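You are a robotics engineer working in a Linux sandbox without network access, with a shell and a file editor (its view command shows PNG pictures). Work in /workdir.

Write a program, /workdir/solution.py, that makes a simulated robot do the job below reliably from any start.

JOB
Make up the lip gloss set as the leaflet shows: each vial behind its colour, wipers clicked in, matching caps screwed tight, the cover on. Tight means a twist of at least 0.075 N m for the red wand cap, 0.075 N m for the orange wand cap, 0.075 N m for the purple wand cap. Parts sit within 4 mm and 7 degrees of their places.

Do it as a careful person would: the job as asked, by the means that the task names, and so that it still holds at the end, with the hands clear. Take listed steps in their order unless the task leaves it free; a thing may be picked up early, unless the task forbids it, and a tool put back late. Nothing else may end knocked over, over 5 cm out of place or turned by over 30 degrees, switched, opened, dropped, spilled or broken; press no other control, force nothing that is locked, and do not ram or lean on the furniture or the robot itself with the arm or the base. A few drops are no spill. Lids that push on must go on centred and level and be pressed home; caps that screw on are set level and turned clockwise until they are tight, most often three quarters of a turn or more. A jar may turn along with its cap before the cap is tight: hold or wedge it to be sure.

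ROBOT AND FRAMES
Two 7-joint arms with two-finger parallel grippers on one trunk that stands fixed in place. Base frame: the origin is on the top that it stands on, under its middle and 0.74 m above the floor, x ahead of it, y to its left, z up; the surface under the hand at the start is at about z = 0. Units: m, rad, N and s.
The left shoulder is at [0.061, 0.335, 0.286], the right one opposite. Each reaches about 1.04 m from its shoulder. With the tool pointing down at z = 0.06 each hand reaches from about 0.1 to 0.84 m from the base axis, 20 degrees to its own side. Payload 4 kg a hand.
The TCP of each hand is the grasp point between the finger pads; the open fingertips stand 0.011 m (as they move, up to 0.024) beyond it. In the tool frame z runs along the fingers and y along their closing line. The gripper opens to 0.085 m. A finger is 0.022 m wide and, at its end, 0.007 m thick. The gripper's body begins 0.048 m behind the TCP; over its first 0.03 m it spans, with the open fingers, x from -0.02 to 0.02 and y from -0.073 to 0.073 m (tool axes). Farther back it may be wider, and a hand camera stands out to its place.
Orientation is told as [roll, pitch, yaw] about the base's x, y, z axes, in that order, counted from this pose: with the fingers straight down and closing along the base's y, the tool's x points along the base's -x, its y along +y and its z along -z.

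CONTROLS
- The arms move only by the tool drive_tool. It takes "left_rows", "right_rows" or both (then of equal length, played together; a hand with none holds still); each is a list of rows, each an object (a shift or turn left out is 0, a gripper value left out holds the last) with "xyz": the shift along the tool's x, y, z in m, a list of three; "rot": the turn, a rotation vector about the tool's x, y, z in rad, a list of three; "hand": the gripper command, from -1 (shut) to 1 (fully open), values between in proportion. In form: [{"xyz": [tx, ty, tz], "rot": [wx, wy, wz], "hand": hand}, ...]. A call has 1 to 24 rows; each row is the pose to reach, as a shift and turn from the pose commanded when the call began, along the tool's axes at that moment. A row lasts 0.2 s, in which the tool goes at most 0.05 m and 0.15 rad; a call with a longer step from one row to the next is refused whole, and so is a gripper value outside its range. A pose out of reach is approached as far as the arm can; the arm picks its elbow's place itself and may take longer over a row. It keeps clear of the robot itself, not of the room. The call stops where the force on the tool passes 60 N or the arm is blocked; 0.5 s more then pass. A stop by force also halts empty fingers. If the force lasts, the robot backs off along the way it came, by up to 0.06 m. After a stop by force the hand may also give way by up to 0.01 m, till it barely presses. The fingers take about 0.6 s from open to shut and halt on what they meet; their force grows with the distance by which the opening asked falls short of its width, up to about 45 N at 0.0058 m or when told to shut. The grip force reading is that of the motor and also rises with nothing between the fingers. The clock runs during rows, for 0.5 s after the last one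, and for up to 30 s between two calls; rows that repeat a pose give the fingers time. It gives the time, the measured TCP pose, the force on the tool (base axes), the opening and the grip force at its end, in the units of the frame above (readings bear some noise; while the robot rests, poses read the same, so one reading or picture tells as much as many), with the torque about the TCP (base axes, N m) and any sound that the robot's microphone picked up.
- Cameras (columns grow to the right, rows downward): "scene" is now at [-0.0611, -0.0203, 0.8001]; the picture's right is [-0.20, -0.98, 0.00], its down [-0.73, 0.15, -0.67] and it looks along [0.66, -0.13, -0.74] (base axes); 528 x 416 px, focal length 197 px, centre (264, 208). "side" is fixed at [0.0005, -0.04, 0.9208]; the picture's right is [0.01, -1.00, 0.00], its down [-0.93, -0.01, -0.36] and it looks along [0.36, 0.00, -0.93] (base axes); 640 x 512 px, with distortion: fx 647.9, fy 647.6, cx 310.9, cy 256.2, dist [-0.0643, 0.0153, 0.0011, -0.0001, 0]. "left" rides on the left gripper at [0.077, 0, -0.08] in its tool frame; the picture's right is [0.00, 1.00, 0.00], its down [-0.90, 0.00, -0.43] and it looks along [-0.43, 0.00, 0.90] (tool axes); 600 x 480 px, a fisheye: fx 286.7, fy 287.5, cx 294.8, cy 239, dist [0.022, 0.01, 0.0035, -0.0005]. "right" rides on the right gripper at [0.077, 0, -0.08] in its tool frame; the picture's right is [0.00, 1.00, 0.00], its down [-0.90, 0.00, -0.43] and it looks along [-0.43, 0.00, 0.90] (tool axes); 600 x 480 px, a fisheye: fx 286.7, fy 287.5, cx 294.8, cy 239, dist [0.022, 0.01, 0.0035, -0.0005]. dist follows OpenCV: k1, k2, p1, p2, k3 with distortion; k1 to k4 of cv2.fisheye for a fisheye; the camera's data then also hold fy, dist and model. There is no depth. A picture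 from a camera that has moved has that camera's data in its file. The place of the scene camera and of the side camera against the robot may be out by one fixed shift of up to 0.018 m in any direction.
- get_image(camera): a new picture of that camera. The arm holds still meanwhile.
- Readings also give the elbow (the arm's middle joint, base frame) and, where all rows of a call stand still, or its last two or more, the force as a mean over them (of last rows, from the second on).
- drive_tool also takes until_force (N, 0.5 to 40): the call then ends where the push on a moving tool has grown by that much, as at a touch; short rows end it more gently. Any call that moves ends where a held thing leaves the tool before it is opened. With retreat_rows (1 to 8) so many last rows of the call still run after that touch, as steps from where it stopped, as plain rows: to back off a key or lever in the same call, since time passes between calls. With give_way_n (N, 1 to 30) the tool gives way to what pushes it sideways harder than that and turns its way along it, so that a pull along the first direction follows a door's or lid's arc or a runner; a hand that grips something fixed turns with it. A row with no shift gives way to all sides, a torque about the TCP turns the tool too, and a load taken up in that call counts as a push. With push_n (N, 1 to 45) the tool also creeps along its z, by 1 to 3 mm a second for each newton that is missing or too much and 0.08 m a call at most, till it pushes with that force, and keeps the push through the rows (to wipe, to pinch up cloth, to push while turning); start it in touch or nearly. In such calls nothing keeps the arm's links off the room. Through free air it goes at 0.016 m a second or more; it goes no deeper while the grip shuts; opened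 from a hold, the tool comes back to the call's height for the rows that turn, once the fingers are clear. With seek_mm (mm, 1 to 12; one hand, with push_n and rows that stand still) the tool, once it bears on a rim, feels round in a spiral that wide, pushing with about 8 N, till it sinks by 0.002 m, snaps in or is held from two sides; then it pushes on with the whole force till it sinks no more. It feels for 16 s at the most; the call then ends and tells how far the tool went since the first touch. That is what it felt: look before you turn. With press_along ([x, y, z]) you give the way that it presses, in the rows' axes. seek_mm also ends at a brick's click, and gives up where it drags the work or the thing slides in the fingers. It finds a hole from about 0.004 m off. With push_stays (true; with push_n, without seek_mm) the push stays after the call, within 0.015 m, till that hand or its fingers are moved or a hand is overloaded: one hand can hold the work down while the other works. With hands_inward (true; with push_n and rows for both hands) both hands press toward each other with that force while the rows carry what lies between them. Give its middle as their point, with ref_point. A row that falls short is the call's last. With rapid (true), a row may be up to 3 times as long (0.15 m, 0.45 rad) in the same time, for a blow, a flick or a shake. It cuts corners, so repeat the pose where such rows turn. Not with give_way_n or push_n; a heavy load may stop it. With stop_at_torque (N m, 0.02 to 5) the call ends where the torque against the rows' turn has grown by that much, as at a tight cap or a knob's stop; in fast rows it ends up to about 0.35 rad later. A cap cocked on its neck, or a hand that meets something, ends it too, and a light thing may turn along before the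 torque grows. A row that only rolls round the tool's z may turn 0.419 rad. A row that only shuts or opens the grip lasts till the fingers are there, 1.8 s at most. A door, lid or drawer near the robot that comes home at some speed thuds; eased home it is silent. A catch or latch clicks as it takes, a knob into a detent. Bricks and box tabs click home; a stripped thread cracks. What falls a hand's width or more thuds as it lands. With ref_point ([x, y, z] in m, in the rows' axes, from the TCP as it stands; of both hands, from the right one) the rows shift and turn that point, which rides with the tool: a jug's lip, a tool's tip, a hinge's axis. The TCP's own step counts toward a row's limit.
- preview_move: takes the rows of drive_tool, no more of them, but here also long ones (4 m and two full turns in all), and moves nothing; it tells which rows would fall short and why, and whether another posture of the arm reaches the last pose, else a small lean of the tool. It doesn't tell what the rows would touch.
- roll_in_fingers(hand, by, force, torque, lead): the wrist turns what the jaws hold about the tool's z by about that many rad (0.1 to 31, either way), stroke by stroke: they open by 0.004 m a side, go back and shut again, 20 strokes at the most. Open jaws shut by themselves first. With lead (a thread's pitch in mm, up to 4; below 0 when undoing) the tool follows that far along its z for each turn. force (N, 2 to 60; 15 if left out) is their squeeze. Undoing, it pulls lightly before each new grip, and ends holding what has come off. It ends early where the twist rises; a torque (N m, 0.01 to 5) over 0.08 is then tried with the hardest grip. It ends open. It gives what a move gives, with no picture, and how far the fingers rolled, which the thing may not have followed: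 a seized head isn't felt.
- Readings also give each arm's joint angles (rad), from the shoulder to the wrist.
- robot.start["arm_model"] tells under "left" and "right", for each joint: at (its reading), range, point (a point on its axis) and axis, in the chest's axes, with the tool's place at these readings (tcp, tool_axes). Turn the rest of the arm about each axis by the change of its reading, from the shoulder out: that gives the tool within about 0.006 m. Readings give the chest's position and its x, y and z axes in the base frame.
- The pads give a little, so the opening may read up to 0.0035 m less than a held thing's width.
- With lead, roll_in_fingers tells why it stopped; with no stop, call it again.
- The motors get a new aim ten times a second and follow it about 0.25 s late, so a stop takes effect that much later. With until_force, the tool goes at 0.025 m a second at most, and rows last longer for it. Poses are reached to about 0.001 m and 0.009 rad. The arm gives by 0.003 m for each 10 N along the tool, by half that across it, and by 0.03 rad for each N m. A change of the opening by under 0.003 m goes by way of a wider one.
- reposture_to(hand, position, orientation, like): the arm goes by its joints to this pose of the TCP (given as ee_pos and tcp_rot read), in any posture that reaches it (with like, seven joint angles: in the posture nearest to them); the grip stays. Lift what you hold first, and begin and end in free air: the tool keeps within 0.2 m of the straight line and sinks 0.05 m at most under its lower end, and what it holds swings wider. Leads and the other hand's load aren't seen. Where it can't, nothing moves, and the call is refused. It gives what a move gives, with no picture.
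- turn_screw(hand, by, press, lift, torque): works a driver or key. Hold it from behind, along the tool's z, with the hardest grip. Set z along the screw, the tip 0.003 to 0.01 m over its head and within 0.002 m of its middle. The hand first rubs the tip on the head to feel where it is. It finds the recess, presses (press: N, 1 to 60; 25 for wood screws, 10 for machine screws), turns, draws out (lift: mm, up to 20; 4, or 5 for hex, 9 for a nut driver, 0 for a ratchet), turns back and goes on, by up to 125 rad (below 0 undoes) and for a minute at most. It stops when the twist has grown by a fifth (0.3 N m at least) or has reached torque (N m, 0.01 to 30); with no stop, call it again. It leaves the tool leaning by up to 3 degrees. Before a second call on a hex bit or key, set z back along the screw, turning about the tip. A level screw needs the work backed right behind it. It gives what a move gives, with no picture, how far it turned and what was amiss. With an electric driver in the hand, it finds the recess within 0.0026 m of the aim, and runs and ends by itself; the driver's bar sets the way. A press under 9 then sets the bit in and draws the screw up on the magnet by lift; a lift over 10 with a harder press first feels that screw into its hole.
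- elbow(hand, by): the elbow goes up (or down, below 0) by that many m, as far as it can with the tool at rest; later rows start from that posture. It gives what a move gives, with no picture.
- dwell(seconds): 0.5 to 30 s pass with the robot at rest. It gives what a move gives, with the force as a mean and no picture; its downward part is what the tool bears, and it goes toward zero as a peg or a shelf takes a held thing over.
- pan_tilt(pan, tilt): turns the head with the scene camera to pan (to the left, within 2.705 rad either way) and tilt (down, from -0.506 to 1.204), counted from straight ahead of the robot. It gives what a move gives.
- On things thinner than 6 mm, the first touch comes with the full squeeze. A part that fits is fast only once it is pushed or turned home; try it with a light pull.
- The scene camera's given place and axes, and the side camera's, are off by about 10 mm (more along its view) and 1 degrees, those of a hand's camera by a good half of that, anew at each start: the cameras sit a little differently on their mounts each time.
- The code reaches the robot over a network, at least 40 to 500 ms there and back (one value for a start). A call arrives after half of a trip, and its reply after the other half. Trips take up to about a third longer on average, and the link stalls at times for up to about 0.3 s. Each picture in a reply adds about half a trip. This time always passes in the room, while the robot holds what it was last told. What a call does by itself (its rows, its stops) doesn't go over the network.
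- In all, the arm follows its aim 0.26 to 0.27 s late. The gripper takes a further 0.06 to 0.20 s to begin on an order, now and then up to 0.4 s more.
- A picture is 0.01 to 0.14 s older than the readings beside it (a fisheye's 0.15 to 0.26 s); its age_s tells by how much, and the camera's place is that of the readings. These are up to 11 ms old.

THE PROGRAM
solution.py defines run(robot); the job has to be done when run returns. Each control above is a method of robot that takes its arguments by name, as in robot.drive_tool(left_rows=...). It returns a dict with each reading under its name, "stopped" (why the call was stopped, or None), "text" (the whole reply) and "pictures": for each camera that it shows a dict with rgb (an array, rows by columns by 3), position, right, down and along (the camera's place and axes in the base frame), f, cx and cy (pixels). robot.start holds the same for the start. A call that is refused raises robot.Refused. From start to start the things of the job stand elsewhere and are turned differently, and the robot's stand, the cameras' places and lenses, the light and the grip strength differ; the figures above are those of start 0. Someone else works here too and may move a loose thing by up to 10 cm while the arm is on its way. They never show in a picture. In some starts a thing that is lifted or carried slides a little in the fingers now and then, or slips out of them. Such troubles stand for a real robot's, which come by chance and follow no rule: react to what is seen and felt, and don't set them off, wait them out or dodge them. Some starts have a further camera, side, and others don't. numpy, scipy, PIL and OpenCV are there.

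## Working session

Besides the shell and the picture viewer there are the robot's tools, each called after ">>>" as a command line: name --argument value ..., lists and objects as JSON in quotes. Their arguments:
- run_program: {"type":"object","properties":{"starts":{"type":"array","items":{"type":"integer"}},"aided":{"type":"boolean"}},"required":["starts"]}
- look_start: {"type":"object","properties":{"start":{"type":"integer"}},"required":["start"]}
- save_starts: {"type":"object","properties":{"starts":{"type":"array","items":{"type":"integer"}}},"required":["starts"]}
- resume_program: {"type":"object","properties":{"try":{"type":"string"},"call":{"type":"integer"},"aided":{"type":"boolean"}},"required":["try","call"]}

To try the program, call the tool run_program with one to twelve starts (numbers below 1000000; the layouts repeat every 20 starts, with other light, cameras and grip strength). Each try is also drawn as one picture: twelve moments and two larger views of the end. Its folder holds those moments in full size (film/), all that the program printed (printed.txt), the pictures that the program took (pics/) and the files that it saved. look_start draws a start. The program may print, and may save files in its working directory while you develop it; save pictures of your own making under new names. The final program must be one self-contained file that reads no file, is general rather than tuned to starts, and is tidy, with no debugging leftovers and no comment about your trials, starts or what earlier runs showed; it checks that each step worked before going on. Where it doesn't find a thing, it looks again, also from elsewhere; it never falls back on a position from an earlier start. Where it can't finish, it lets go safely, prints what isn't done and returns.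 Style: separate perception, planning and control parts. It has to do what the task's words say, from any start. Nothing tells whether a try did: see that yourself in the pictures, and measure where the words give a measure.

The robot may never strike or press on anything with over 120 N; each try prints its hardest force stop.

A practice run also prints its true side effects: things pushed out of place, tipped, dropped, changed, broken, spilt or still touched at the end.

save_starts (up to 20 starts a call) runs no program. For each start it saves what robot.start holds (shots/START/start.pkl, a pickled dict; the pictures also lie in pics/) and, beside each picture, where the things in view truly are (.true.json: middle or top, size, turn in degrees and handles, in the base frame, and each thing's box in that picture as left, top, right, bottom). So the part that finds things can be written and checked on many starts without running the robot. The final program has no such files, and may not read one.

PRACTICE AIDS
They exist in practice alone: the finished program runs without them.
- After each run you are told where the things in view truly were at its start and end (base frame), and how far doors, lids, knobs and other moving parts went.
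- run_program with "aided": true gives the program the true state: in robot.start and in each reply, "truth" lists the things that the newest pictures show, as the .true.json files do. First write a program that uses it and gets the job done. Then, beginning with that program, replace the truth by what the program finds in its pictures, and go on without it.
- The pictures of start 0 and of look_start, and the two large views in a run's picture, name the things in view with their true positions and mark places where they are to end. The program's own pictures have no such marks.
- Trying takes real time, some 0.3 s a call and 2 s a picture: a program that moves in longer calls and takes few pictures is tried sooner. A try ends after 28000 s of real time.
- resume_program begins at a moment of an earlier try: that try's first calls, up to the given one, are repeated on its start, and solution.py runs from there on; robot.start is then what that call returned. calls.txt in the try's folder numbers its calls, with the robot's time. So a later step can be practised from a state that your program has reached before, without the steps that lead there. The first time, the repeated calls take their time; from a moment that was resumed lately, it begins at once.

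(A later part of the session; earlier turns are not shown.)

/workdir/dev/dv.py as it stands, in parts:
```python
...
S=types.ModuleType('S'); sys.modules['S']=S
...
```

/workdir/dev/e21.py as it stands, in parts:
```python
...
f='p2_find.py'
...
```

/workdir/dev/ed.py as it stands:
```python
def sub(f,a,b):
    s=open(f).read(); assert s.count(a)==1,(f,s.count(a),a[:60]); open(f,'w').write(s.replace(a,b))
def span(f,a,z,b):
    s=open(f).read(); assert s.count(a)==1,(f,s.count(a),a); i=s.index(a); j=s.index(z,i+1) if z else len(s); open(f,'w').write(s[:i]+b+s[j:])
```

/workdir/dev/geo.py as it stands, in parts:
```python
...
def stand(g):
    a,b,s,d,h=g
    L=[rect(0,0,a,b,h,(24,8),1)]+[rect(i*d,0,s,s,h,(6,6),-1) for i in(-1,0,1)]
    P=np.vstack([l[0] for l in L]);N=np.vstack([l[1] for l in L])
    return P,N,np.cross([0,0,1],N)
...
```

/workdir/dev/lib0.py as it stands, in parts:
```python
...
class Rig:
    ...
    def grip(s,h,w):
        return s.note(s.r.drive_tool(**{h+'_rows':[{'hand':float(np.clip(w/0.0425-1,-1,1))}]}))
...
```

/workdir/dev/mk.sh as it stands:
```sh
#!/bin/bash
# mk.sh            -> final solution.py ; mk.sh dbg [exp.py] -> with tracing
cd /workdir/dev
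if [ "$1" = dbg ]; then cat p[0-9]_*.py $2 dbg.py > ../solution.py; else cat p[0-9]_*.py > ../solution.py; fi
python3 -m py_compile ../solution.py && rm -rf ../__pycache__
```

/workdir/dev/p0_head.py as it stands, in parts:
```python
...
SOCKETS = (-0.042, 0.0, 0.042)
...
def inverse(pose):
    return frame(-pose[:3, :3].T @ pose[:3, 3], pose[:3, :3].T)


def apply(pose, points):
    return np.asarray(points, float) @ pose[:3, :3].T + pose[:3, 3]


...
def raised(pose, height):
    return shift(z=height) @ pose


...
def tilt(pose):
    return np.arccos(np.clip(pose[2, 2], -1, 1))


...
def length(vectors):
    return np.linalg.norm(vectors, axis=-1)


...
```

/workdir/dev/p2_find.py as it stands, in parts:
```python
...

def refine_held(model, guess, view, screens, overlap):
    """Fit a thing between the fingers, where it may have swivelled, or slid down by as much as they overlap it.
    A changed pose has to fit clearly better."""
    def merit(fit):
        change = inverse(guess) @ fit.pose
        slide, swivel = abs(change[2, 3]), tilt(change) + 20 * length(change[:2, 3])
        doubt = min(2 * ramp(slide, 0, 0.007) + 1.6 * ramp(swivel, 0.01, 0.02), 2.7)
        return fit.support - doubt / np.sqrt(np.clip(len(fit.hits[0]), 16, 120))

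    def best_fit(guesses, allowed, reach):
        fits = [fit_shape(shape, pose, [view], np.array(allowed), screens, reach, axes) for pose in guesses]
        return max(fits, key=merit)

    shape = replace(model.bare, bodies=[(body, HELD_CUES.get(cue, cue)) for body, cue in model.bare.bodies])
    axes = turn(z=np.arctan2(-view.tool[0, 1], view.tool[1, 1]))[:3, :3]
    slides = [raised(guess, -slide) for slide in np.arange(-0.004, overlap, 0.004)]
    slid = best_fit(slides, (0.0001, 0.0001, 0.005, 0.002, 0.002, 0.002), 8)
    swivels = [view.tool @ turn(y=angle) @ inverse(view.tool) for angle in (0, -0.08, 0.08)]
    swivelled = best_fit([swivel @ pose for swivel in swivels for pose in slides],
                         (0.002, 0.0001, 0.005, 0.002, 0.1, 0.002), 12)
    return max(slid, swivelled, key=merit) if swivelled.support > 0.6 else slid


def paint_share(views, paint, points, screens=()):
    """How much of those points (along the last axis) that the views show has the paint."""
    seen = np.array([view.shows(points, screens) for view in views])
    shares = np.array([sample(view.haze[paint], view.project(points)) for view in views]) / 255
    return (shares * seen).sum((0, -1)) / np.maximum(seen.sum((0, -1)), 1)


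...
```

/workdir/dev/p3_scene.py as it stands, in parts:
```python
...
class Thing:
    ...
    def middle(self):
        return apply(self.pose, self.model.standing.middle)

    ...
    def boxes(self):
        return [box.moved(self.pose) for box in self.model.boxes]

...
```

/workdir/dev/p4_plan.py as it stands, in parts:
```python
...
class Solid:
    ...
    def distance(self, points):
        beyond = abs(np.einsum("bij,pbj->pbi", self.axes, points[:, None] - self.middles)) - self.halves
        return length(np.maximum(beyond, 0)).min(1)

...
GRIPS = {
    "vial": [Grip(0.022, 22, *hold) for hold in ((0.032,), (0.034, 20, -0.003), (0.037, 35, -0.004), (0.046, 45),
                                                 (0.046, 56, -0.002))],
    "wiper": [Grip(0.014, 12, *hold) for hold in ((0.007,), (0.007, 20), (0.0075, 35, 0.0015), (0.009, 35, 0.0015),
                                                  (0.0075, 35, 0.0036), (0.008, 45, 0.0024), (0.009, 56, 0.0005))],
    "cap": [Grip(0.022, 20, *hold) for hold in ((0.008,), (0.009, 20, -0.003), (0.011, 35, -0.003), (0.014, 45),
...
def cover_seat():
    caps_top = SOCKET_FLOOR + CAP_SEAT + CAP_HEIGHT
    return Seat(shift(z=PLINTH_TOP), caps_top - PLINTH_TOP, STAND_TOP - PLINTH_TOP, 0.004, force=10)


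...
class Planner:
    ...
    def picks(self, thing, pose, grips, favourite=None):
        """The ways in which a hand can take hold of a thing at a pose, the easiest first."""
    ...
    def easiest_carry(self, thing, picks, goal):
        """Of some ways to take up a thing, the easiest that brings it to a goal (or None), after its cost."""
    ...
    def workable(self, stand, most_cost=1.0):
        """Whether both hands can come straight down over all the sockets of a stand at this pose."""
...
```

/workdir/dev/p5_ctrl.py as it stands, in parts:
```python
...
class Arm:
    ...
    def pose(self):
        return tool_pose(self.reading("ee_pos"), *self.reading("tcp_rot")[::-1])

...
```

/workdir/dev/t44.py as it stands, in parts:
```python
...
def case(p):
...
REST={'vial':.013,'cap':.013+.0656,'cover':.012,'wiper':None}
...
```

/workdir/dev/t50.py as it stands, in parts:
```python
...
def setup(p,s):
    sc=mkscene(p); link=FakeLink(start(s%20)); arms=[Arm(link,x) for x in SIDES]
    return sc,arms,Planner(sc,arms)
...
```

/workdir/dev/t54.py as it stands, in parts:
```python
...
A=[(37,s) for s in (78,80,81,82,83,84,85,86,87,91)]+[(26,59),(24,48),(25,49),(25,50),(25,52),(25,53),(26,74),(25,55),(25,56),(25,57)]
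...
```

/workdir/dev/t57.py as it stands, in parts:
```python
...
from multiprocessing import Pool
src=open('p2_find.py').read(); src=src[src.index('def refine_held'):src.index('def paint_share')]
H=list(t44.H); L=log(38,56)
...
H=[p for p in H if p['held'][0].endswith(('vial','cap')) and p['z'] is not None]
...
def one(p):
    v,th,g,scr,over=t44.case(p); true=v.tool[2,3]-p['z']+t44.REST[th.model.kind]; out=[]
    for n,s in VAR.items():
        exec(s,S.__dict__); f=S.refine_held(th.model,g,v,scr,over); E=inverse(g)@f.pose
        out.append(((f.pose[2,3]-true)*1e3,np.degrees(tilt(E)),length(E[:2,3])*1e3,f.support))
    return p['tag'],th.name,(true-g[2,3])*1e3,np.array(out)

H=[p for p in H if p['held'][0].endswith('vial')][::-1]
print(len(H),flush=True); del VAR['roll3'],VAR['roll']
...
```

```bash
pkill -f t57.py; cd /workdir/dev; python - <<'E'
s=open('t57.py').read()
s=s[:s.index("H=[p for p in H if p['held'][0].endswith('vial')][::-1]")]+'''
def var(y,r,cap): return src.replace('(0.002, 0.0001, 0.005, 0.002, 0.1, 0.002)',f'(0.002, {y}, 0.005, {r}, 0.1, 0.002)').replace('(0.0001, 0.0001, 0.005, 0.002, 0.002, 0.002)',f'(0.0001, {y}, 0.005, {r}, 0.002, 0.002)').replace('0.02), 2.7)',f'0.02), {cap})').replace('20 * length(change[:2, 3])','20 * abs((fit.pose - guess)[:3, 3] @ axes[:, 0])')
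VAR={'base':src,'y':var(.0005,.002,2.7)}
tags='56/53 56/52 026_start59:33 025_start49:31 023_start2:52 023_start2:40 031_start71:25 029_start65:25 026_start59:27 026_start51744:52 026_start51744:40 025_start56:37 025_start51:37 024_start47:37 023_start2:46'.split()
if sys.argv[2]=='few': H=[p for p in H if p['tag'] in tags]
for i,p in enumerate(H[int(sys.argv[1])::2]):
    t0=time.time(); t,n,d,o=one(p)
    if sys.argv[2]=='few' or abs(o[:,0]).max()>2.5 or o[:,1].max()>1.2 or o[:,2].max()>1: print(i,'%.1fs'%(time.time()-t0),t,n,'felt %.1f'%d,' | '.join('e%.1f t%.1f s%.1f %.2f'%tuple(x) for x in o),flush=True)
print('done')
'''
open('t57.py','w').write(s)
E
for k in 0 1; do OMP_NUM_THREADS=1 timeout 100 python t57.py $k few > /tmp/o57_$k.txt 2>&1 & done; wait; cat /tmp/o57_*.txt
```

```text
0 3.2s 023_start2:40 red vial felt 0.4 e-1.0 t0.4 s0.8 0.93 | e-0.6 t0.0 s0.7 0.89
1 2.8s 023_start2:52 purple vial felt 1.5 e-1.1 t0.0 s0.1 0.62 | e-1.3 t0.0 s0.8 0.95
2 3.3s 025_start49:31 orange vial felt -1.9 e-1.1 t0.0 s0.1 0.63 | e-1.1 t0.0 s0.3 0.82
3 3.3s 025_start56:37 purple vial felt 0.6 e-0.7 t0.1 s0.1 0.66 | e-0.6 t0.1 s0.6 0.67
4 3.2s 026_start51744:52 purple vial felt -0.2 e0.5 t0.0 s0.0 0.43 | e0.2 t0.1 s1.4 0.58
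5 2.8s 026_start59:33 orange vial felt -0.6 e-1.3 t0.0 s0.1 0.63 | e-1.5 t0.0 s0.6 0.80
6 2.7s 031_start71:25 red vial felt -0.2 e-0.1 t0.0 s0.1 0.60 | e-0.7 t0.0 s0.7 0.86
7 3.1s 56/53 purple vial felt -18.2 e17.8 t0.0 s0.1 0.55 | e-3.1 t1.7 s6.0 0.93
done
0 3.5s 023_start2:46 orange vial felt 0.5 e-0.6 t0.1 s0.4 0.84 | e-0.6 t0.0 s0.7 0.88
1 3.5s 024_start47:37 purple vial felt -0.2 e-1.0 t0.0 s0.1 0.69 | e-1.0 t0.0 s0.2 0.73
2 3.3s 025_start51:37 purple vial felt -0.7 e0.1 t0.8 s1.3 0.98 | e0.4 t0.0 s0.1 0.72
3 3.2s 026_start51744:40 red vial felt 0.4 e0.7 t0.0 s0.0 0.38 | e-1.9 t0.9 s2.1 0.97
4 2.9s 026_start59:27 red vial felt -18.7 e-5.8 t0.8 s1.1 0.91 | e-3.6 t0.0 s0.5 0.89
5 2.9s 029_start65:25 red vial felt 0.6 e-1.5 t0.0 s0.1 0.70 | e-1.5 t0.0 s0.2 0.74
6 3.2s 56/52 purple vial felt -17.9 e18.2 t0.0 s0.1 0.55 | e-2.1 t3.6 s1.7 0.80
done
```

```bash
cd /workdir/dev; python - <<'E'
from ed import *
sub('p2_find.py','(0.002, 0.0001, 0.005, 0.002, 0.1, 0.002)','(0.002, 0.0005, 0.005, 0.002, 0.1, 0.002)')
sub('p2_find.py','(0.0001, 0.0001, 0.005, 0.002, 0.002, 0.002)','(0.0001, 0.0005, 0.005, 0.002, 0.002, 0.002)')
sub('p2_find.py','''        change = inverse(guess) @ fit.pose
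        slide, swivel = abs(change[2, 3]), tilt(change) + 20 * length(change[:2, 3])
''','''        swing, _, slide = abs((fit.pose - guess)[:3, 3] @ axes)
        swivel = tilt(inverse(guess) @ fit.pose) + 20 * swing
''')
E
cat > t59.py <<'E'
from t54 import *
def one(a):
    r,s=a; L=log(r,s); out=[]; done=set(); t=time.time()
    for k,p in enumerate(L):
        if not p['who'].endswith('fetch>take>look'): continue
        h=next((q for q in L[k+1:k+2] if q['who'].endswith('hover>look')),None)
        if h is None: continue
        kind=p['who'].split('>')[0][4:]
        sc,arms,pl=setup(p,s)
        for arm in arms: arm.link.readings[arm.side+'_gripper_width']=.034
        so=min(SOCKETS,key=lambda x:length(apply(sc.stand.pose,(x,0,0))[:2]-h['tool'][:2,3]))
        if (kind,so) in done: continue
        done.add((kind,so))
        for part in sc.parts:
            if part.pose is not None and sc.stand.boxes[0].distance(part.pose[:3,3]*(1,1,0)+(0,0,.01))==0: sc.seat(part)
        v=min((x for x in sc.parts if x.model.kind==kind and x.pose is not None and x not in sc.seated),key=lambda x:length(x.middle[:2]-p['tool'][:2,3]))
        seat={'vial':vial_seat,'wiper':wiper_seat,'cap':cap_seat,'cover':lambda so:cover_seat()}[kind](so)
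        c,pk=pl.easiest_carry(v,pl.picks(v,v.pose,GRIPS[kind]),raised(sc.stand.pose@seat.pose,seat.rest))
        if not out: out.append('work %d%d'%(pl.workable(sc.stand.pose),pl.workable(sc.stand.pose,3)))
        out.append('%s%s %.1f'%(kind[:2],pk and pk.arm.side[0].upper()+str(pk.grip.lean),c))
    return f'{s%20} '+'|'.join(out)+' %.0fs'%(time.time()-t)
for a in A[int(sys.argv[1])::2]: print(one(a),flush=True)
E
for k in 0 1; do OMP_NUM_THREADS=1 timeout 240 python t59.py $k > /tmp/o59_$k.txt 2>&1 & done; wait; cat /tmp/o59_*.txt
```

```text
18 work 11|viL0.0 1.4|viL0.0 1.3|viL0.0 1.3|wiL20 3.0|wiL20 2.6|wiL20 3.0|caR20 2.3|caR0.0 1.5|caR20 2.3|coR0.0 1.2 5s
1 work 11|viL0.0 1.4|viL0.0 1.2|viL0.0 1.3|wiL20 3.7|wiL20 3.1|wiL20 3.1|caR0.0 1.5|caR0.0 1.7|caR0.0 1.7|coR0.0 1.5 5s
3 work 11|viL20 1.9|viL0.0 1.5|viL0.0 1.3|wiL20 3.1|wiL0.0 2.3|wiL0.0 1.9|caR0.0 2.0|caL0.0 2.0|caR0.0 1.7|coR0.0 1.7 5s
5 work 11|viL0.0 1.3|viL0.0 1.2|viL20 2.1|wiL0.0 2.2|wiL20 2.8|wiL20 3.1|caR0.0 1.9|caL0.0 2.1|caR0.0 2.0|coR0.0 1.8 5s
7 work 11|viL0.0 1.5|viL0.0 1.2|viL0.0 1.3|wiL20 3.0|wiL20 3.1|wiL0.0 1.6|caR0.0 1.6|caR0.0 1.7|caR0.0 1.7|coR0.0 1.4 5s
19 work 11|viL0.0 1.1|viL0.0 1.3|viL0.0 1.9|wiR0.0 2.8|wiL20 3.0|wiL20 2.9|caR20 2.3|caR0.0 1.5|caR20 2.3|coR0.0 1.2 6s
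9 work 11|viL0.0 1.3|viL0.0 1.3|viL0.0 1.4|wiL20 2.9|wiL20 2.6|wiL0.0 2.2|caR20 2.3|caR0.0 1.6|caR0.0 1.6|coR0.0 1.4 5s
12 work 11|viL20 2.3|viL20 1.8|viL20 1.8|wiL20 2.9|wiL20 2.7|wiL20 2.7|caR20 2.3|caR0.0 1.5|caL0.0 2.2|coR0.0 1.3 6s
14 work 11|viL35 4.0|viL20 2.4|viL20 1.9|wiR20 4.0|wiR20 4.3|wiL35 4.3|caR20 2.4|caR0.0 1.6|caR0.0 1.5|coR0.0 1.2 5s
16 work 11|viL0.0 1.3|viL0.0 1.3|viL0.0 1.2|wiL20 2.9|wiL20 2.7|wiL20 2.6|caR20 2.2|caL0.0 2.2|caR20 2.1|coR0.0 1.3 5s
0 work 11|viL0.0 1.4|viL0.0 1.4|viL0.0 1.3|wiL0.0 2.4|wiL0.0 2.1|wiL0.0 1.8|caR0.0 1.6|caR0.0 1.8|caR0.0 1.7|coR0.0 1.5 6s
2 work 11|viL20 2.0|viL20 2.1|viL0.0 1.4|wiL0.0 2.9|wiL0.0 1.9|wiL45 6.2|caR20 2.5|caR0.0 1.5|caR0.0 1.5|coR0.0 1.5 5s
4 work 11|viL0.0 1.4|viL0.0 1.3|viL0.0 1.2|wiL20 3.1|wiL0.0 2.3|wiL20 3.0|caR20 2.2|caR0.0 1.6|caR0.0 1.5|coR0.0 1.2 5s
6 work 11|viL0.0 1.2|viL0.0 1.2|viL0.0 1.2|wiR0.0 2.3|wiL20 2.7|wiL20 3.2|caR20 2.2|caR20 2.2|caR20 2.2|coR0.0 1.2 5s
11 work 11|viL0.0 1.4|viL0.0 1.1|viL0.0 1.2|wiL20 2.9|wiL20 3.0|wiL20 3.0|caR20 2.2|caL0.0 2.1|caR20 2.3|coR0.0 1.4 5s
8 work 11|viL0.0 1.2|viL0.0 1.2|viL0.0 1.2|wiR0.0 2.8|wiL20 3.0|wiL20 3.0|caR20 2.2|caR20 2.3|caR20 2.3|coR0.0 1.4 5s
10 work 11|viL0.0 1.2|viL0.0 1.3|viL0.0 1.3|wiL0.0 2.8|wiL20 3.1|wiL20 3.0|caR20 2.2|caR20 2.3|caR20 2.2|coR0.0 1.2 5s
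13 work 11|viL0.0 1.3|viR56 7.2|viL0.0 1.3|wiL0.0 2.1|wiL0.0 2.8|wiL20 3.6|caR0.0 1.9|caR20 2.3|caR20 2.4|coR0.0 1.4 5s
15 work 11|viL0.0 1.2|viL0.0 1.2|viL0.0 1.1|wiL20 3.1|wiL20 3.0|wiL20 3.0|caR20 2.3|caR0.0 1.6|caR0.0 2.2|coR0.0 1.4 5s
17 work 11|viL20 1.7|viL35 3.2|viL20 1.9|wiR20 3.8|wiL20 3.4|wiL20 2.9|caR20 2.2|caR0.0 1.5|caR20 2.4|coR0.0 1.3 5s
```

```bash
cd /workdir/dev; mkdir -p bak39; cp p[0-6]_*.py bak39/; cat > t60.py <<'E'
from dv import *
import t44
new=open('p2_find.py').read(); old=open('bak36/p2_find.py').read()
cut=lambda s:s[s.index('def refine_held'):s.index('def paint_share')]
for i,p in enumerate(t44.H[::-1]):
    v,th,g,scr,over=t44.case(p); lev=t44.REST[th.model.kind]
    true=g[2,3] if p['z'] is None or lev is None else v.tool[2,3]-p['z']+lev; o=[]
    for s in (old,new):
        exec(cut(s),S.__dict__); f=S.refine_held(th.model,g,v,scr,over); E=inverse(g)@f.pose
        o.append(((f.pose[2,3]-true)*1e3,np.degrees(tilt(E)),length(E[:2,3])*1e3,f.support))
    o=np.array(o)
    if (abs(o[0]-o[1])[:3]>(2,1,.8)).any(): print(i,p['tag'],th.name,'felt %.1f'%((true-g[2,3])*1e3),' | '.join('e%.1f t%.1f s%.1f %.2f'%tuple(x) for x in o),flush=True)
print('done')
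E
(OMP_NUM_THREADS=1 nice -n 19 timeout 3000 python t60.py > /tmp/o60.txt 2>&1 &) ; ./mk.sh dbg; awk 'length>120' p[0-6]_*.py
```

```text
(no output)
```

>>> run_program --starts '[89,90,92,93,94,95,96,97,99,108,102,103]'

```text
start 89: the program ran to its end; ended at 1143 s after 419 calls; force stops 0; side effects: none; picture: runs/039_start89/film.png
truly, at the start (base frame, m): gloss stand middle [0.256, 0.008, 0.015], turned -180.0 degrees; red gloss vial middle [0.369, 0.327, 0.044], turned -108.0 degrees; orange gloss vial middle [0.352, 0.274, 0.044], turned -108.0 degrees; purple gloss vial middle [0.385, 0.379, 0.044], turned -108.0 degrees; clear cover middle [0.357, -0.154, 0.058], turned -95.0 degrees; white wiper middle [0.316, 0.401, 0.017], turned -108.0 degrees; red wand cap middle [0.258, -0.201, 0.055], turned -95.0 degrees; white wiper middle [0.286, 0.366, 0.017], turned -142.0 degrees; orange wand cap middle [0.267, -0.091, 0.055], turned -95.0 degrees; white wiper middle [0.282, 0.297, 0.017], turned -108.0 degrees; purple wand cap middle [0.262, -0.146, 0.055], turned -95.0 degrees; gloss set leaflet middle [0.564, 0.053, 0.133], turned -90.0 degrees; wand board middle [0.307, -0.15, 0.032], turned -95.0 degrees; vial board middle [0.335, 0.337, 0.009], turned -108.0 degrees
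truly, at the end (base frame, m): gloss stand middle [0.255, 0.008, 0.015], turned 179.0 degrees; red gloss vial middle [0.297, 0.008, 0.048], turned 87.0 degrees; orange gloss vial middle [0.255, 0.008, 0.048], turned -93.0 degrees; purple gloss vial middle [0.213, 0.009, 0.048], turned -93.0 degrees; clear cover middle [0.255, 0.008, 0.061], turned 179.0 degrees; white wiper middle [0.213, 0.009, 0.078], turned -148.0 degrees; red wand cap middle [0.297, 0.008, 0.063], turned -69.0 degrees; white wiper middle [0.255, 0.008, 0.078], turned -117.0 degrees; orange wand cap middle [0.255, 0.008, 0.063], turned -157.0 degrees; white wiper middle [0.297, 0.008, 0.078], turned -148.0 degrees; purple wand cap middle [0.213, 0.009, 0.063], turned -126.0 degrees; vial board middle [0.335, 0.337, 0.009], turned -108.0 degrees; wand board middle [0.307, -0.15, 0.032], turned -95.0 degrees; gloss set leaflet middle [0.564, 0.053, 0.133], turned -90.0 degrees
The set is made up.

start 90: the program ran to its end; ended at 1251 s after 432 calls; force stops 0; side effects: none; picture: runs/039_start90/film.png
truly, at the start (base frame, m): gloss stand middle [0.339, -0.011, 0.015], turned -113.0 degrees; red gloss vial middle [0.33, 0.235, 0.044], turned -93.0 degrees; orange gloss vial middle [0.327, 0.18, 0.044], turned -93.0 degrees; purple gloss vial middle [0.317, 0.286, 0.044], turned -33.0 degrees; clear cover middle [0.334, -0.271, 0.058], turned -97.0 degrees; white wiper middle [0.26, 0.294, 0.017], turned -93.0 degrees; red wand cap middle [0.233, -0.315, 0.055], turned -97.0 degrees; white wiper middle [0.257, 0.239, 0.017], turned -93.0 degrees; orange wand cap middle [0.246, -0.206, 0.055], turned -97.0 degrees; white wiper middle [0.27, 0.178, 0.017],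 turned 136.0 degrees; purple wand cap middle [0.239, -0.261, 0.055], turned -97.0 degrees; gloss set leaflet middle [0.543, -0.051, 0.133], turned -92.0 degrees; wand board middle [0.284, -0.266, 0.032], turned -97.0 degrees; vial board middle [0.295, 0.237, 0.009], turned -93.0 degrees
truly, at the end (base frame, m): gloss stand middle [0.339, -0.011, 0.015], turned -115.0 degrees; red gloss vial middle [0.356, 0.027, 0.048], turned -26.0 degrees; orange gloss vial middle [0.339, -0.011, 0.048], turned 154.0 degrees; purple gloss vial middle [0.321, -0.049, 0.048], turned -117.0 degrees; clear cover middle [0.338, -0.011, 0.061], turned -115.0 degrees; white wiper middle [0.321, -0.049, 0.078], turned 145.0 degrees; red wand cap middle [0.356, 0.027, 0.063], turned 170.0 degrees; white wiper middle [0.339, -0.011, 0.078], turned -162.0 degrees; orange wand cap middle [0.339, -0.011, 0.063], turned -69.0 degrees; white wiper middle [0.356, 0.027, 0.078], turned 64.0 degrees; purple wand cap middle [0.321, -0.049, 0.063], turned -74.0 degrees; wand board middle [0.284, -0.266, 0.032], turned -97.0 degrees; vial board middle [0.295, 0.238, 0.009], turned -93.0 degrees; gloss set leaflet middle [0.543, -0.051, 0.133], turned -92.0 degrees
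The set is made up.

start 92: the program ran to its end; ended at 1109 s after 424 calls; force stops 0; side effects: none; picture: runs/039_start92/film.png
truly, at the start (base frame, m): gloss stand middle [0.334, 0.078, 0.015], turned -68.0 degrees; red gloss vial middle [0.289, 0.308, 0.044], turned -97.0 degrees; orange gloss vial middle [0.283, 0.253, 0.044], turned -97.0 degrees; purple gloss vial middle [0.295, 0.362, 0.044], turned -97.0 degrees; clear cover middle [0.309, -0.173, 0.058], turned -86.0 degrees; white wiper middle [0.232, 0.38, 0.017], turned 10.0 degrees; red wand cap middle [0.218, -0.234, 0.055], turned -86.0 degrees; white wiper middle [0.23, 0.33, 0.017], turned 159.0 degrees; orange wand cap middle [0.21, -0.125, 0.055], turned -86.0 degrees; white wiper middle [0.23, 0.276, 0.017], turned -45.0 degrees; purple wand cap middle [0.214, -0.179, 0.055], turned -86.0 degrees; gloss set leaflet middle [0.51, 0.054, 0.133], turned -87.0 degrees; vial board middle [0.254, 0.312, 0.009], turned -97.0 degrees; wand board middle [0.259, -0.176, 0.032], turned -86.0 degrees
truly, at the end (base frame, m): gloss stand middle [0.334, 0.078, 0.015], turned -68.0 degrees; red gloss vial middle [0.318, 0.117, 0.048], turned 110.0 degrees; orange gloss vial middle [0.334, 0.078, 0.048], turned -160.0 degrees; purple gloss vial middle [0.349, 0.039, 0.048], turned -160.0 degrees; clear cover middle [0.333, 0.078, 0.061], turned -68.0 degrees; white wiper middle [0.349, 0.039, 0.078], turned -86.0 degrees; red wand cap middle [0.318, 0.117, 0.063], turned -147.0 degrees; white wiper middle [0.334, 0.078, 0.078], turned 62.0 degrees; orange wand cap middle [0.334, 0.078, 0.063], turned -58.0 degrees; white wiper middle [0.318, 0.117, 0.078], turned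 -107.0 degrees; purple wand cap middle [0.349, 0.039, 0.063], turned 2.0 degrees; vial board middle [0.254, 0.312, 0.009], turned -97.0 degrees; wand board middle [0.259, -0.176, 0.032], turned -86.0 degrees; gloss set leaflet middle [0.51, 0.054, 0.133], turned -87.0 degrees
The set is made up.

start 93: the program ran to its end; ended at 1153 s after 414 calls; force stops 0; side effects: none; picture: runs/039_start93/film.png
truly, at the start (base frame, m): gloss stand middle [0.292, 0.043, 0.015], turned -46.0 degrees; red gloss vial middle [0.389, 0.291, 0.044], turned -92.0 degrees; orange gloss vial middle [0.387, 0.236, 0.044], turned -92.0 degrees; purple gloss vial middle [0.402, 0.364, 0.044], turned 97.0 degrees; clear cover middle [0.372, -0.252, 0.058], turned -69.0 degrees; white wiper middle [0.309, 0.36, 0.017], turned -109.0 degrees; red wand cap middle [0.304, -0.338, 0.055], turned -69.0 degrees; white wiper middle [0.316, 0.294, 0.017], turned -92.0 degrees; orange wand cap middle [0.264, -0.235, 0.055], turned -69.0 degrees; white wiper middle [0.314, 0.239, 0.017], turned -92.0 degrees; purple wand cap middle [0.284, -0.286, 0.055], turned -69.0 degrees; gloss set leaflet middle [0.568, 0.02, 0.133], turned -90.0 degrees; wand board middle [0.326, -0.27, 0.032], turned -69.0 degrees; vial board middle [0.354, 0.292, 0.009], turned -92.0 degrees
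truly, at the end (base frame, m): gloss stand middle [0.292, 0.043, 0.015], turned -49.0 degrees; red gloss vial middle [0.265, 0.074, 0.048], turned -51.0 degrees; orange gloss vial middle [0.292, 0.043, 0.048], turned -141.0 degrees; purple gloss vial middle [0.32, 0.011, 0.048], turned 39.0 degrees; clear cover middle [0.292, 0.043, 0.061], turned 131.0 degrees; white wiper middle [0.32, 0.011, 0.078], turned -140.0 degrees; red wand cap middle [0.265, 0.074, 0.063], turned 76.0 degrees; white wiper middle [0.292, 0.043, 0.078], turned -73.0 degrees; orange wand cap middle [0.292, 0.043, 0.063], turned 18.0 degrees; white wiper middle [0.265, 0.074, 0.078], turned -158.0 degrees; purple wand cap middle [0.32, 0.011, 0.063], turned 46.0 degrees; wand board middle [0.326, -0.27, 0.032], turned -69.0 degrees; vial board middle [0.353, 0.293, 0.009], turned -92.0 degrees
The set is made up.

start 94: the program ran to its end; ended at 1278 s after 443 calls; force stops 0; side effects: none; picture: runs/039_start94/film.png
truly, at the start (base frame, m): gloss stand middle [0.255, 0.105, 0.015], turned -146.0 degrees; red gloss vial middle [0.251, 0.37, 0.044], turned -78.0 degrees; orange gloss vial middle [0.277, 0.33, 0.044], turned 172.0 degrees; purple gloss vial middle [0.24, 0.424, 0.044], turned -78.0 degrees; clear cover middle [0.26, -0.123, 0.058], turned -102.0 degrees; white wiper middle [0.168, 0.409, 0.017], turned -78.0 degrees; red wand cap middle [0.155, -0.157, 0.055], turned -102.0 degrees; white wiper middle [0.18, 0.355, 0.017], turned -78.0 degrees; orange wand cap middle [0.178, -0.05, 0.055], turned -102.0 degrees; white wiper middle [0.191, 0.301, 0.017], turned -78.0 degrees; purple wand cap middle [0.167, -0.103, 0.055], turned -102.0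 degrees; gloss set leaflet middle [0.443, 0.13, 0.133], turned -91.0 degrees; wand board middle [0.211, -0.113, 0.032], turned -102.0 degrees; vial board middle [0.217, 0.363, 0.009], turned -78.0 degrees
truly, at the end (base frame, m): gloss stand middle [0.254, 0.105, 0.015], turned -150.0 degrees; red gloss vial middle [0.291, 0.126, 0.048], turned 29.0 degrees; orange gloss vial middle [0.254, 0.105, 0.048], turned -62.0 degrees; purple gloss vial middle [0.218, 0.084, 0.048], turned -63.0 degrees; clear cover middle [0.254, 0.105, 0.061], turned -151.0 degrees; white wiper middle [0.218, 0.084, 0.078], turned -85.0 degrees; red wand cap middle [0.291, 0.126, 0.063], turned -13.0 degrees; white wiper middle [0.254, 0.105, 0.078], turned -154.0 degrees; orange wand cap middle [0.254, 0.105, 0.063], turned -142.0 degrees; white wiper middle [0.291, 0.126, 0.078], turned -149.0 degrees; purple wand cap middle [0.218, 0.084, 0.063], turned -136.0 degrees; vial board middle [0.217, 0.363, 0.009], turned -78.0 degrees; gloss set leaflet middle [0.443, 0.13, 0.133], turned -91.0 degrees; wand board middle [0.211, -0.113, 0.032], turned -102.0 degrees
The set is made up.

start 95: the program ran to its end; ended at 1484 s after 484 calls; force stops 0; side effects: none; picture: runs/039_start95/film.png
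truly, at the start (base frame, m): gloss stand middle [0.298, 0.039, 0.015], turned -29.0 degrees; red gloss vial middle [0.345, 0.293, 0.044], turned -93.0 degrees; orange gloss vial middle [0.342, 0.238, 0.044], turned -93.0 degrees; purple gloss vial middle [0.328, 0.343, 0.044], turned -15.0 degrees; clear cover middle [0.37, -0.255, 0.058], turned -104.0 degrees; white wiper middle [0.275, 0.352, 0.017], turned -93.0 degrees; red wand cap middle [0.265, -0.286, 0.055], turned -104.0 degrees; white wiper middle [0.272, 0.297, 0.017], turned -93.0 degrees; orange wand cap middle [0.291, -0.179, 0.055], turned -104.0 degrees; white wiper middle [0.284, 0.238, 0.017], turned 161.0 degrees; purple wand cap middle [0.278, -0.232, 0.055], turned -104.0 degrees; gloss set leaflet middle [0.549, 0.044, 0.133], turned -91.0 degrees; wand board middle [0.322, -0.243, 0.032], turned -104.0 degrees; vial board middle [0.31, 0.295, 0.009], turned -93.0 degrees
truly, at the end (base frame, m): gloss stand middle [0.297, 0.039, 0.015], turned -31.0 degrees; red gloss vial middle [0.261, 0.06, 0.048], turned -31.0 degrees; orange gloss vial middle [0.298, 0.039, 0.048], turned -122.0 degrees; purple gloss vial middle [0.334, 0.018, 0.048], turned -32.0 degrees; clear cover middle [0.298, 0.039, 0.061], turned 149.0 degrees; white wiper middle [0.334, 0.018, 0.078], turned 3.0 degrees; red wand cap middle [0.261, 0.06, 0.063], turned -109.0 degrees; white wiper middle [0.298, 0.039, 0.078], turned -60.0 degrees; orange wand cap middle [0.298, 0.039, 0.063], turned -137.0 degrees; white wiper middle [0.261, 0.06, 0.078], turned 161.0 degrees; purple wand cap middle [0.334, 0.018, 0.063], turned -142.0 degrees; vial board middle [0.31, 0.295, 0.009], turned -94.0 degrees; wand board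 middle [0.322, -0.243, 0.032], turned -104.0 degrees
Trying again: the orange vial slipped out of the fingers
Trying again: the wiper slipped out of the fingers
The set is made up.

start 96: the program ran to its end; ended at 1116 s after 413 calls; force stops 0; side effects: none; picture: runs/039_start96/film.png
truly, at the start (base frame, m): gloss stand middle [0.278, 0.03, 0.015], turned 1.0 degrees; red gloss vial middle [0.33, 0.315, 0.044], turned 57.0 degrees; orange gloss vial middle [0.308, 0.246, 0.044], turned -92.0 degrees; purple gloss vial middle [0.329, 0.37, 0.044], turned 97.0 degrees; clear cover middle [0.295, -0.176, 0.058], turned -58.0 degrees; white wiper middle [0.238, 0.358, 0.017], turned -92.0 degrees; red wand cap middle [0.243, -0.273, 0.055], turned -58.0 degrees; white wiper middle [0.237, 0.303, 0.017], turned -92.0 degrees; orange wand cap middle [0.186, -0.18, 0.055], turned -58.0 degrees; white wiper middle [0.235, 0.248, 0.017], turned -92.0 degrees; purple wand cap middle [0.215, -0.226, 0.055], turned -58.0 degrees; gloss set leaflet middle [0.502, 0.094, 0.133], turned -88.0 degrees; wand board middle [0.253, -0.203, 0.032], turned -58.0 degrees; vial board middle [0.275, 0.302, 0.009], turned -92.0 degrees
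truly, at the end (base frame, m): gloss stand middle [0.277, 0.03, 0.015], turned -4.0 degrees; red gloss vial middle [0.235, 0.033, 0.048], turned -94.0 degrees; orange gloss vial middle [0.277, 0.03, 0.048], turned -96.0 degrees; purple gloss vial middle [0.319, 0.027, 0.048], turned 84.0 degrees; clear cover middle [0.278, 0.031, 0.061], turned 176.0 degrees; white wiper middle [0.319, 0.027, 0.078], turned -130.0 degrees; red wand cap middle [0.235, 0.033, 0.063], turned -63.0 degrees; white wiper middle [0.277, 0.03, 0.078], turned -104.0 degrees; orange wand cap middle [0.277, 0.03, 0.063], turned -123.0 degrees; white wiper middle [0.235, 0.033, 0.078], turned -77.0 degrees; purple wand cap middle [0.319, 0.027, 0.063], turned -92.0 degrees; vial board middle [0.275, 0.303, 0.009], turned -92.0 degrees; wand board middle [0.253, -0.203, 0.032], turned -58.0 degrees; gloss set leaflet middle [0.502, 0.094, 0.133], turned -88.0 degrees
The set is made up.

start 97: the program ran to its end; ended at 1228 s after 436 calls; force stops 0; side effects: none; picture: runs/039_start97/film.png
truly, at the start (base frame, m): gloss stand middle [0.283, 0.152, 0.015], turned 101.0 degrees; red gloss vial middle [0.276, 0.382, 0.044], turned -95.0 degrees; orange gloss vial middle [0.271, 0.327, 0.044], turned -95.0 degrees; purple gloss vial middle [0.281, 0.437, 0.044], turned -95.0 degrees; clear cover middle [0.265, -0.144, 0.058], turned -83.0 degrees; white wiper middle [0.208, 0.444, 0.017], turned -95.0 degrees; red wand cap middle [0.177, -0.21, 0.055], turned -83.0 degrees; white wiper middle [0.203, 0.389, 0.017], turned -95.0 degrees; orange wand cap middle [0.165, -0.1, 0.055], turned -83.0 degrees; white wiper middle [0.198, 0.334, 0.017], turned -95.0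 degrees; purple wand cap middle [0.153, -0.149, 0.055], turned 62.0 degrees; gloss set leaflet middle [0.455, 0.092, 0.133], turned -92.0 degrees; vial board middle [0.241, 0.385, 0.009], turned -95.0 degrees; wand board middle [0.216, -0.15, 0.032], turned -83.0 degrees; post board middle [0.465, 0.108, 0.671], turned -90.0 degrees
truly, at the end (base frame, m): gloss stand middle [0.283, 0.153, 0.015], turned 100.0 degrees; red gloss vial middle [0.291, 0.111, 0.048], turned 99.0 degrees; orange gloss vial middle [0.283, 0.153, 0.048], turned -81.0 degrees; purple gloss vial middle [0.276, 0.194, 0.048], turned 98.0 degrees; clear cover middle [0.283, 0.153, 0.061], turned -80.0 degrees; white wiper middle [0.276, 0.194, 0.078], turned 177.0 degrees; red wand cap middle [0.291, 0.111, 0.063], turned 154.0 degrees; white wiper middle [0.283, 0.153, 0.078], turned -178.0 degrees; orange wand cap middle [0.283, 0.153, 0.063], turned -55.0 degrees; white wiper middle [0.291, 0.111, 0.078], turned -137.0 degrees; purple wand cap middle [0.276, 0.194, 0.063], turned -61.0 degrees; vial board middle [0.24, 0.386, 0.009], turned -95.0 degrees; wand board middle [0.216, -0.15, 0.032], turned -83.0 degrees; gloss set leaflet middle [0.455, 0.092, 0.133], turned -92.0 degrees
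The set is made up.

start 99: the program ran to its end; ended at 1355 s after 451 calls; force stops 0; side effects: none; picture: runs/039_start99/film.png
truly, at the start (base frame, m): gloss stand middle [0.27, 0.061, 0.015], turned -149.0 degrees; red gloss vial middle [0.319, 0.259, 0.044], turned -82.0 degrees; orange gloss vial middle [0.326, 0.204, 0.044], turned -82.0 degrees; purple gloss vial middle [0.311, 0.313, 0.044], turned -82.0 degrees; clear cover middle [0.328, -0.218, 0.058], turned -101.0 degrees; white wiper middle [0.239, 0.303, 0.017], turned -82.0 degrees; red wand cap middle [0.21, -0.23, 0.054], turned -14.0 degrees; white wiper middle [0.246, 0.249, 0.017], turned -82.0 degrees; orange wand cap middle [0.246, -0.145, 0.055], turned -101.0 degrees; white wiper middle [0.254, 0.194, 0.017], turned -82.0 degrees; purple wand cap middle [0.217, -0.188, 0.054], turned -95.0 degrees; gloss set leaflet middle [0.512, -0.009, 0.133], turned -92.0 degrees; wand board middle [0.279, -0.208, 0.032], turned -101.0 degrees; vial board middle [0.284, 0.254, 0.009], turned -82.0 degrees
truly, at the end (base frame, m): gloss stand middle [0.27, 0.06, 0.015], turned -151.0 degrees; red gloss vial middle [0.307, 0.08, 0.048], turned -62.0 degrees; orange gloss vial middle [0.27, 0.06, 0.048], turned -62.0 degrees; purple gloss vial middle [0.233, 0.04, 0.048], turned 117.0 degrees; clear cover middle [0.27, 0.06, 0.061], turned -151.0 degrees; white wiper middle [0.233, 0.04, 0.078], turned 161.0 degrees; red wand cap middle [0.307, 0.08, 0.063], turned 103.0 degrees; white wiper middle [0.27, 0.06, 0.078], turned -173.0 degrees; orange wand cap middle [0.27, 0.06, 0.063], turned -104.0 degrees; white wiper middle [0.307, 0.08, 0.078], turned -59.0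 degrees; purple wand cap middle [0.233, 0.04, 0.063], turned -98.0 degrees; vial board middle [0.284, 0.254, 0.009], turned -82.0 degrees; wand board middle [0.279, -0.208, 0.032], turned -101.0 degrees
The set is made up.

start 108: the program ran to its end; ended at 1260 s after 411 calls; force stops 0; side effects: none; picture: runs/039_start108/film.png
truly, at the start (base frame, m): gloss stand middle [0.216, 0.068, 0.015], turned 147.0 degrees; red gloss vial middle [0.323, 0.265, 0.044], turned -86.0 degrees; orange gloss vial middle [0.327, 0.21, 0.044], turned -86.0 degrees; purple gloss vial middle [0.319, 0.32, 0.044], turned -86.0 degrees; clear cover middle [0.352, -0.199, 0.058], turned 93.0 degrees; white wiper middle [0.262, 0.319, 0.017], turned 42.0 degrees; red wand cap middle [0.269, -0.303, 0.055], turned -72.0 degrees; white wiper middle [0.25, 0.26, 0.017], turned -86.0 degrees; orange wand cap middle [0.235, -0.198, 0.055], turned -72.0 degrees; white wiper middle [0.254, 0.224, 0.017], turned -72.0 degrees; purple wand cap middle [0.252, -0.251, 0.055], turned -72.0 degrees; gloss set leaflet middle [0.56, -0.01, 0.133], turned -90.0 degrees; wand board middle [0.295, -0.237, 0.032], turned -72.0 degrees; vial board middle [0.288, 0.263, 0.009], turned -86.0 degrees
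truly, at the end (base frame, m): gloss stand middle [0.216, 0.068, 0.015], turned 147.0 degrees; red gloss vial middle [0.251, 0.045, 0.048], turned -34.0 degrees; orange gloss vial middle [0.216, 0.068, 0.048], turned -124.0 degrees; purple gloss vial middle [0.181, 0.091, 0.048], turned -125.0 degrees; clear cover middle [0.216, 0.068, 0.061], turned 147.0 degrees; white wiper middle [0.181, 0.091, 0.078], turned -21.0 degrees; red wand cap middle [0.251, 0.045, 0.063], turned 47.0 degrees; white wiper middle [0.216, 0.068, 0.078], turned -121.0 degrees; orange wand cap middle [0.216, 0.068, 0.063], turned -133.0 degrees; white wiper middle [0.251, 0.045, 0.078], turned -37.0 degrees; purple wand cap middle [0.181, 0.091, 0.063], turned -133.0 degrees; vial board middle [0.288, 0.263, 0.009], turned -86.0 degrees; wand board middle [0.295, -0.237, 0.032], turned -72.0 degrees
The set is made up.

start 102: the program ran to its end; ended at 1328 s after 484 calls; force stops 0; side effects: none; picture: runs/039_start102/film.png
truly, at the start (base frame, m): gloss stand middle [0.209, 0.256, 0.015], turned -68.0 degrees; red gloss vial middle [0.42, 0.232, 0.044], turned -88.0 degrees; orange gloss vial middle [0.421, 0.177, 0.044], turned -88.0 degrees; purple gloss vial middle [0.418, 0.287, 0.044], turned -88.0 degrees; clear cover middle [0.372, -0.257, 0.058], turned -82.0 degrees; white wiper middle [0.345, 0.285, 0.017], turned -88.0 degrees; red wand cap middle [0.285, -0.324, 0.055], turned -82.0 degrees; white wiper middle [0.347, 0.23, 0.017], turned -88.0 degrees; orange wand cap middle [0.287, -0.199, 0.054], turned 179.0 degrees; white wiper middle [0.348, 0.175, 0.017], turned -88.0 degrees; purple wand cap middle [0.301, -0.281, 0.054],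 turned 22.0 degrees; wand board middle [0.323, -0.264, 0.032], turned -82.0 degrees; gloss set leaflet middle [0.611, 0.037, 0.133], turned -93.0 degrees; vial board middle [0.385, 0.231, 0.009], turned -88.0 degrees
truly, at the end (base frame, m): gloss stand middle [0.236, 0.16, 0.015], turned -94.0 degrees; red gloss vial middle [0.24, 0.202, 0.048], turned -4.0 degrees; orange gloss vial middle [0.236, 0.16, 0.048], turned -96.0 degrees; purple gloss vial middle [0.233, 0.119, 0.048], turned 174.0 degrees; clear cover middle [0.237, 0.16, 0.061], turned -94.0 degrees; white wiper middle [0.24, 0.202, 0.078], turned -175.0 degrees; red wand cap middle [0.24, 0.202, 0.063], turned -169.0 degrees; white wiper middle [0.236, 0.16, 0.078], turned -175.0 degrees; orange wand cap middle [0.236, 0.16, 0.063], turned -149.0 degrees; white wiper middle [0.233, 0.119, 0.078], turned -176.0 degrees; purple wand cap middle [0.233, 0.119, 0.063], turned 88.0 degrees; wand board middle [0.323, -0.264, 0.032], turned -82.0 degrees; vial board middle [0.385, 0.232, 0.009], turned -88.0 degrees
The set is made up.

start 103: the program ran to its end; ended at 1845 s after 678 calls; force stops 0; side effects: none; picture: runs/039_start103/film.png
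truly, at the start (base frame, m): gloss stand middle [0.166, 0.36, 0.015], turned -73.0 degrees; red gloss vial middle [0.368, 0.425, 0.044], turned -83.0 degrees; orange gloss vial middle [0.375, 0.37, 0.044], turned -83.0 degrees; purple gloss vial middle [0.362, 0.479, 0.044], turned -83.0 degrees; clear cover middle [0.363, -0.069, 0.058], turned 55.0 degrees; white wiper middle [0.289, 0.47, 0.017], turned -83.0 degrees; red wand cap middle [0.277, -0.152, 0.055], turned -72.0 degrees; white wiper middle [0.318, 0.398, 0.017], turned -169.0 degrees; orange wand cap middle [0.26, -0.035, 0.054], turned 24.0 degrees; white wiper middle [0.317, 0.353, 0.017], turned -141.0 degrees; purple wand cap middle [0.26, -0.1, 0.055], turned -72.0 degrees; wand board middle [0.302, -0.086, 0.032], turned -72.0 degrees; gloss set leaflet middle [0.556, 0.168, 0.133], turned -93.0 degrees; vial board middle [0.334, 0.42, 0.009], turned -83.0 degrees
truly, at the end (base frame, m): gloss stand middle [0.281, 0.202, 0.015], turned -73.0 degrees; red gloss vial middle [0.269, 0.242, 0.048], turned -165.0 degrees; orange gloss vial middle [0.281, 0.202, 0.048], turned -165.0 degrees; purple gloss vial middle [0.293, 0.162, 0.048], turned 15.0 degrees; clear cover middle [0.281, 0.202, 0.061], turned 106.0 degrees; white wiper middle [0.293, 0.162, 0.078], turned -142.0 degrees; red wand cap middle [0.269, 0.242, 0.063], turned -15.0 degrees; white wiper middle [0.281, 0.202, 0.078], turned 138.0 degrees; orange wand cap middle [0.281, 0.202, 0.063], turned 52.0 degrees; white wiper middle [0.269, 0.242, 0.078], turned -176.0 degrees; purple wand cap middle [0.293, 0.162, 0.063], turned -14.0 degrees; vial board middle [0.334, 0.42, 0.009], turned -83.0 degrees; gloss set leaflet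 middle [0.556, 0.168, 0.133], turned -93.0 degrees; wand board middle [0.302, -0.086, 0.032], turned -72.0 degrees
Trying again: the purple vial slipped out of the fingers
Trying again: the purple vial is no longer where it was
Trying again: the purple vial slipped out of the fingers
Trying again: the purple vial slipped out of the fingers
Trying again: the cover slipped out of the fingers
The set is made up.
```

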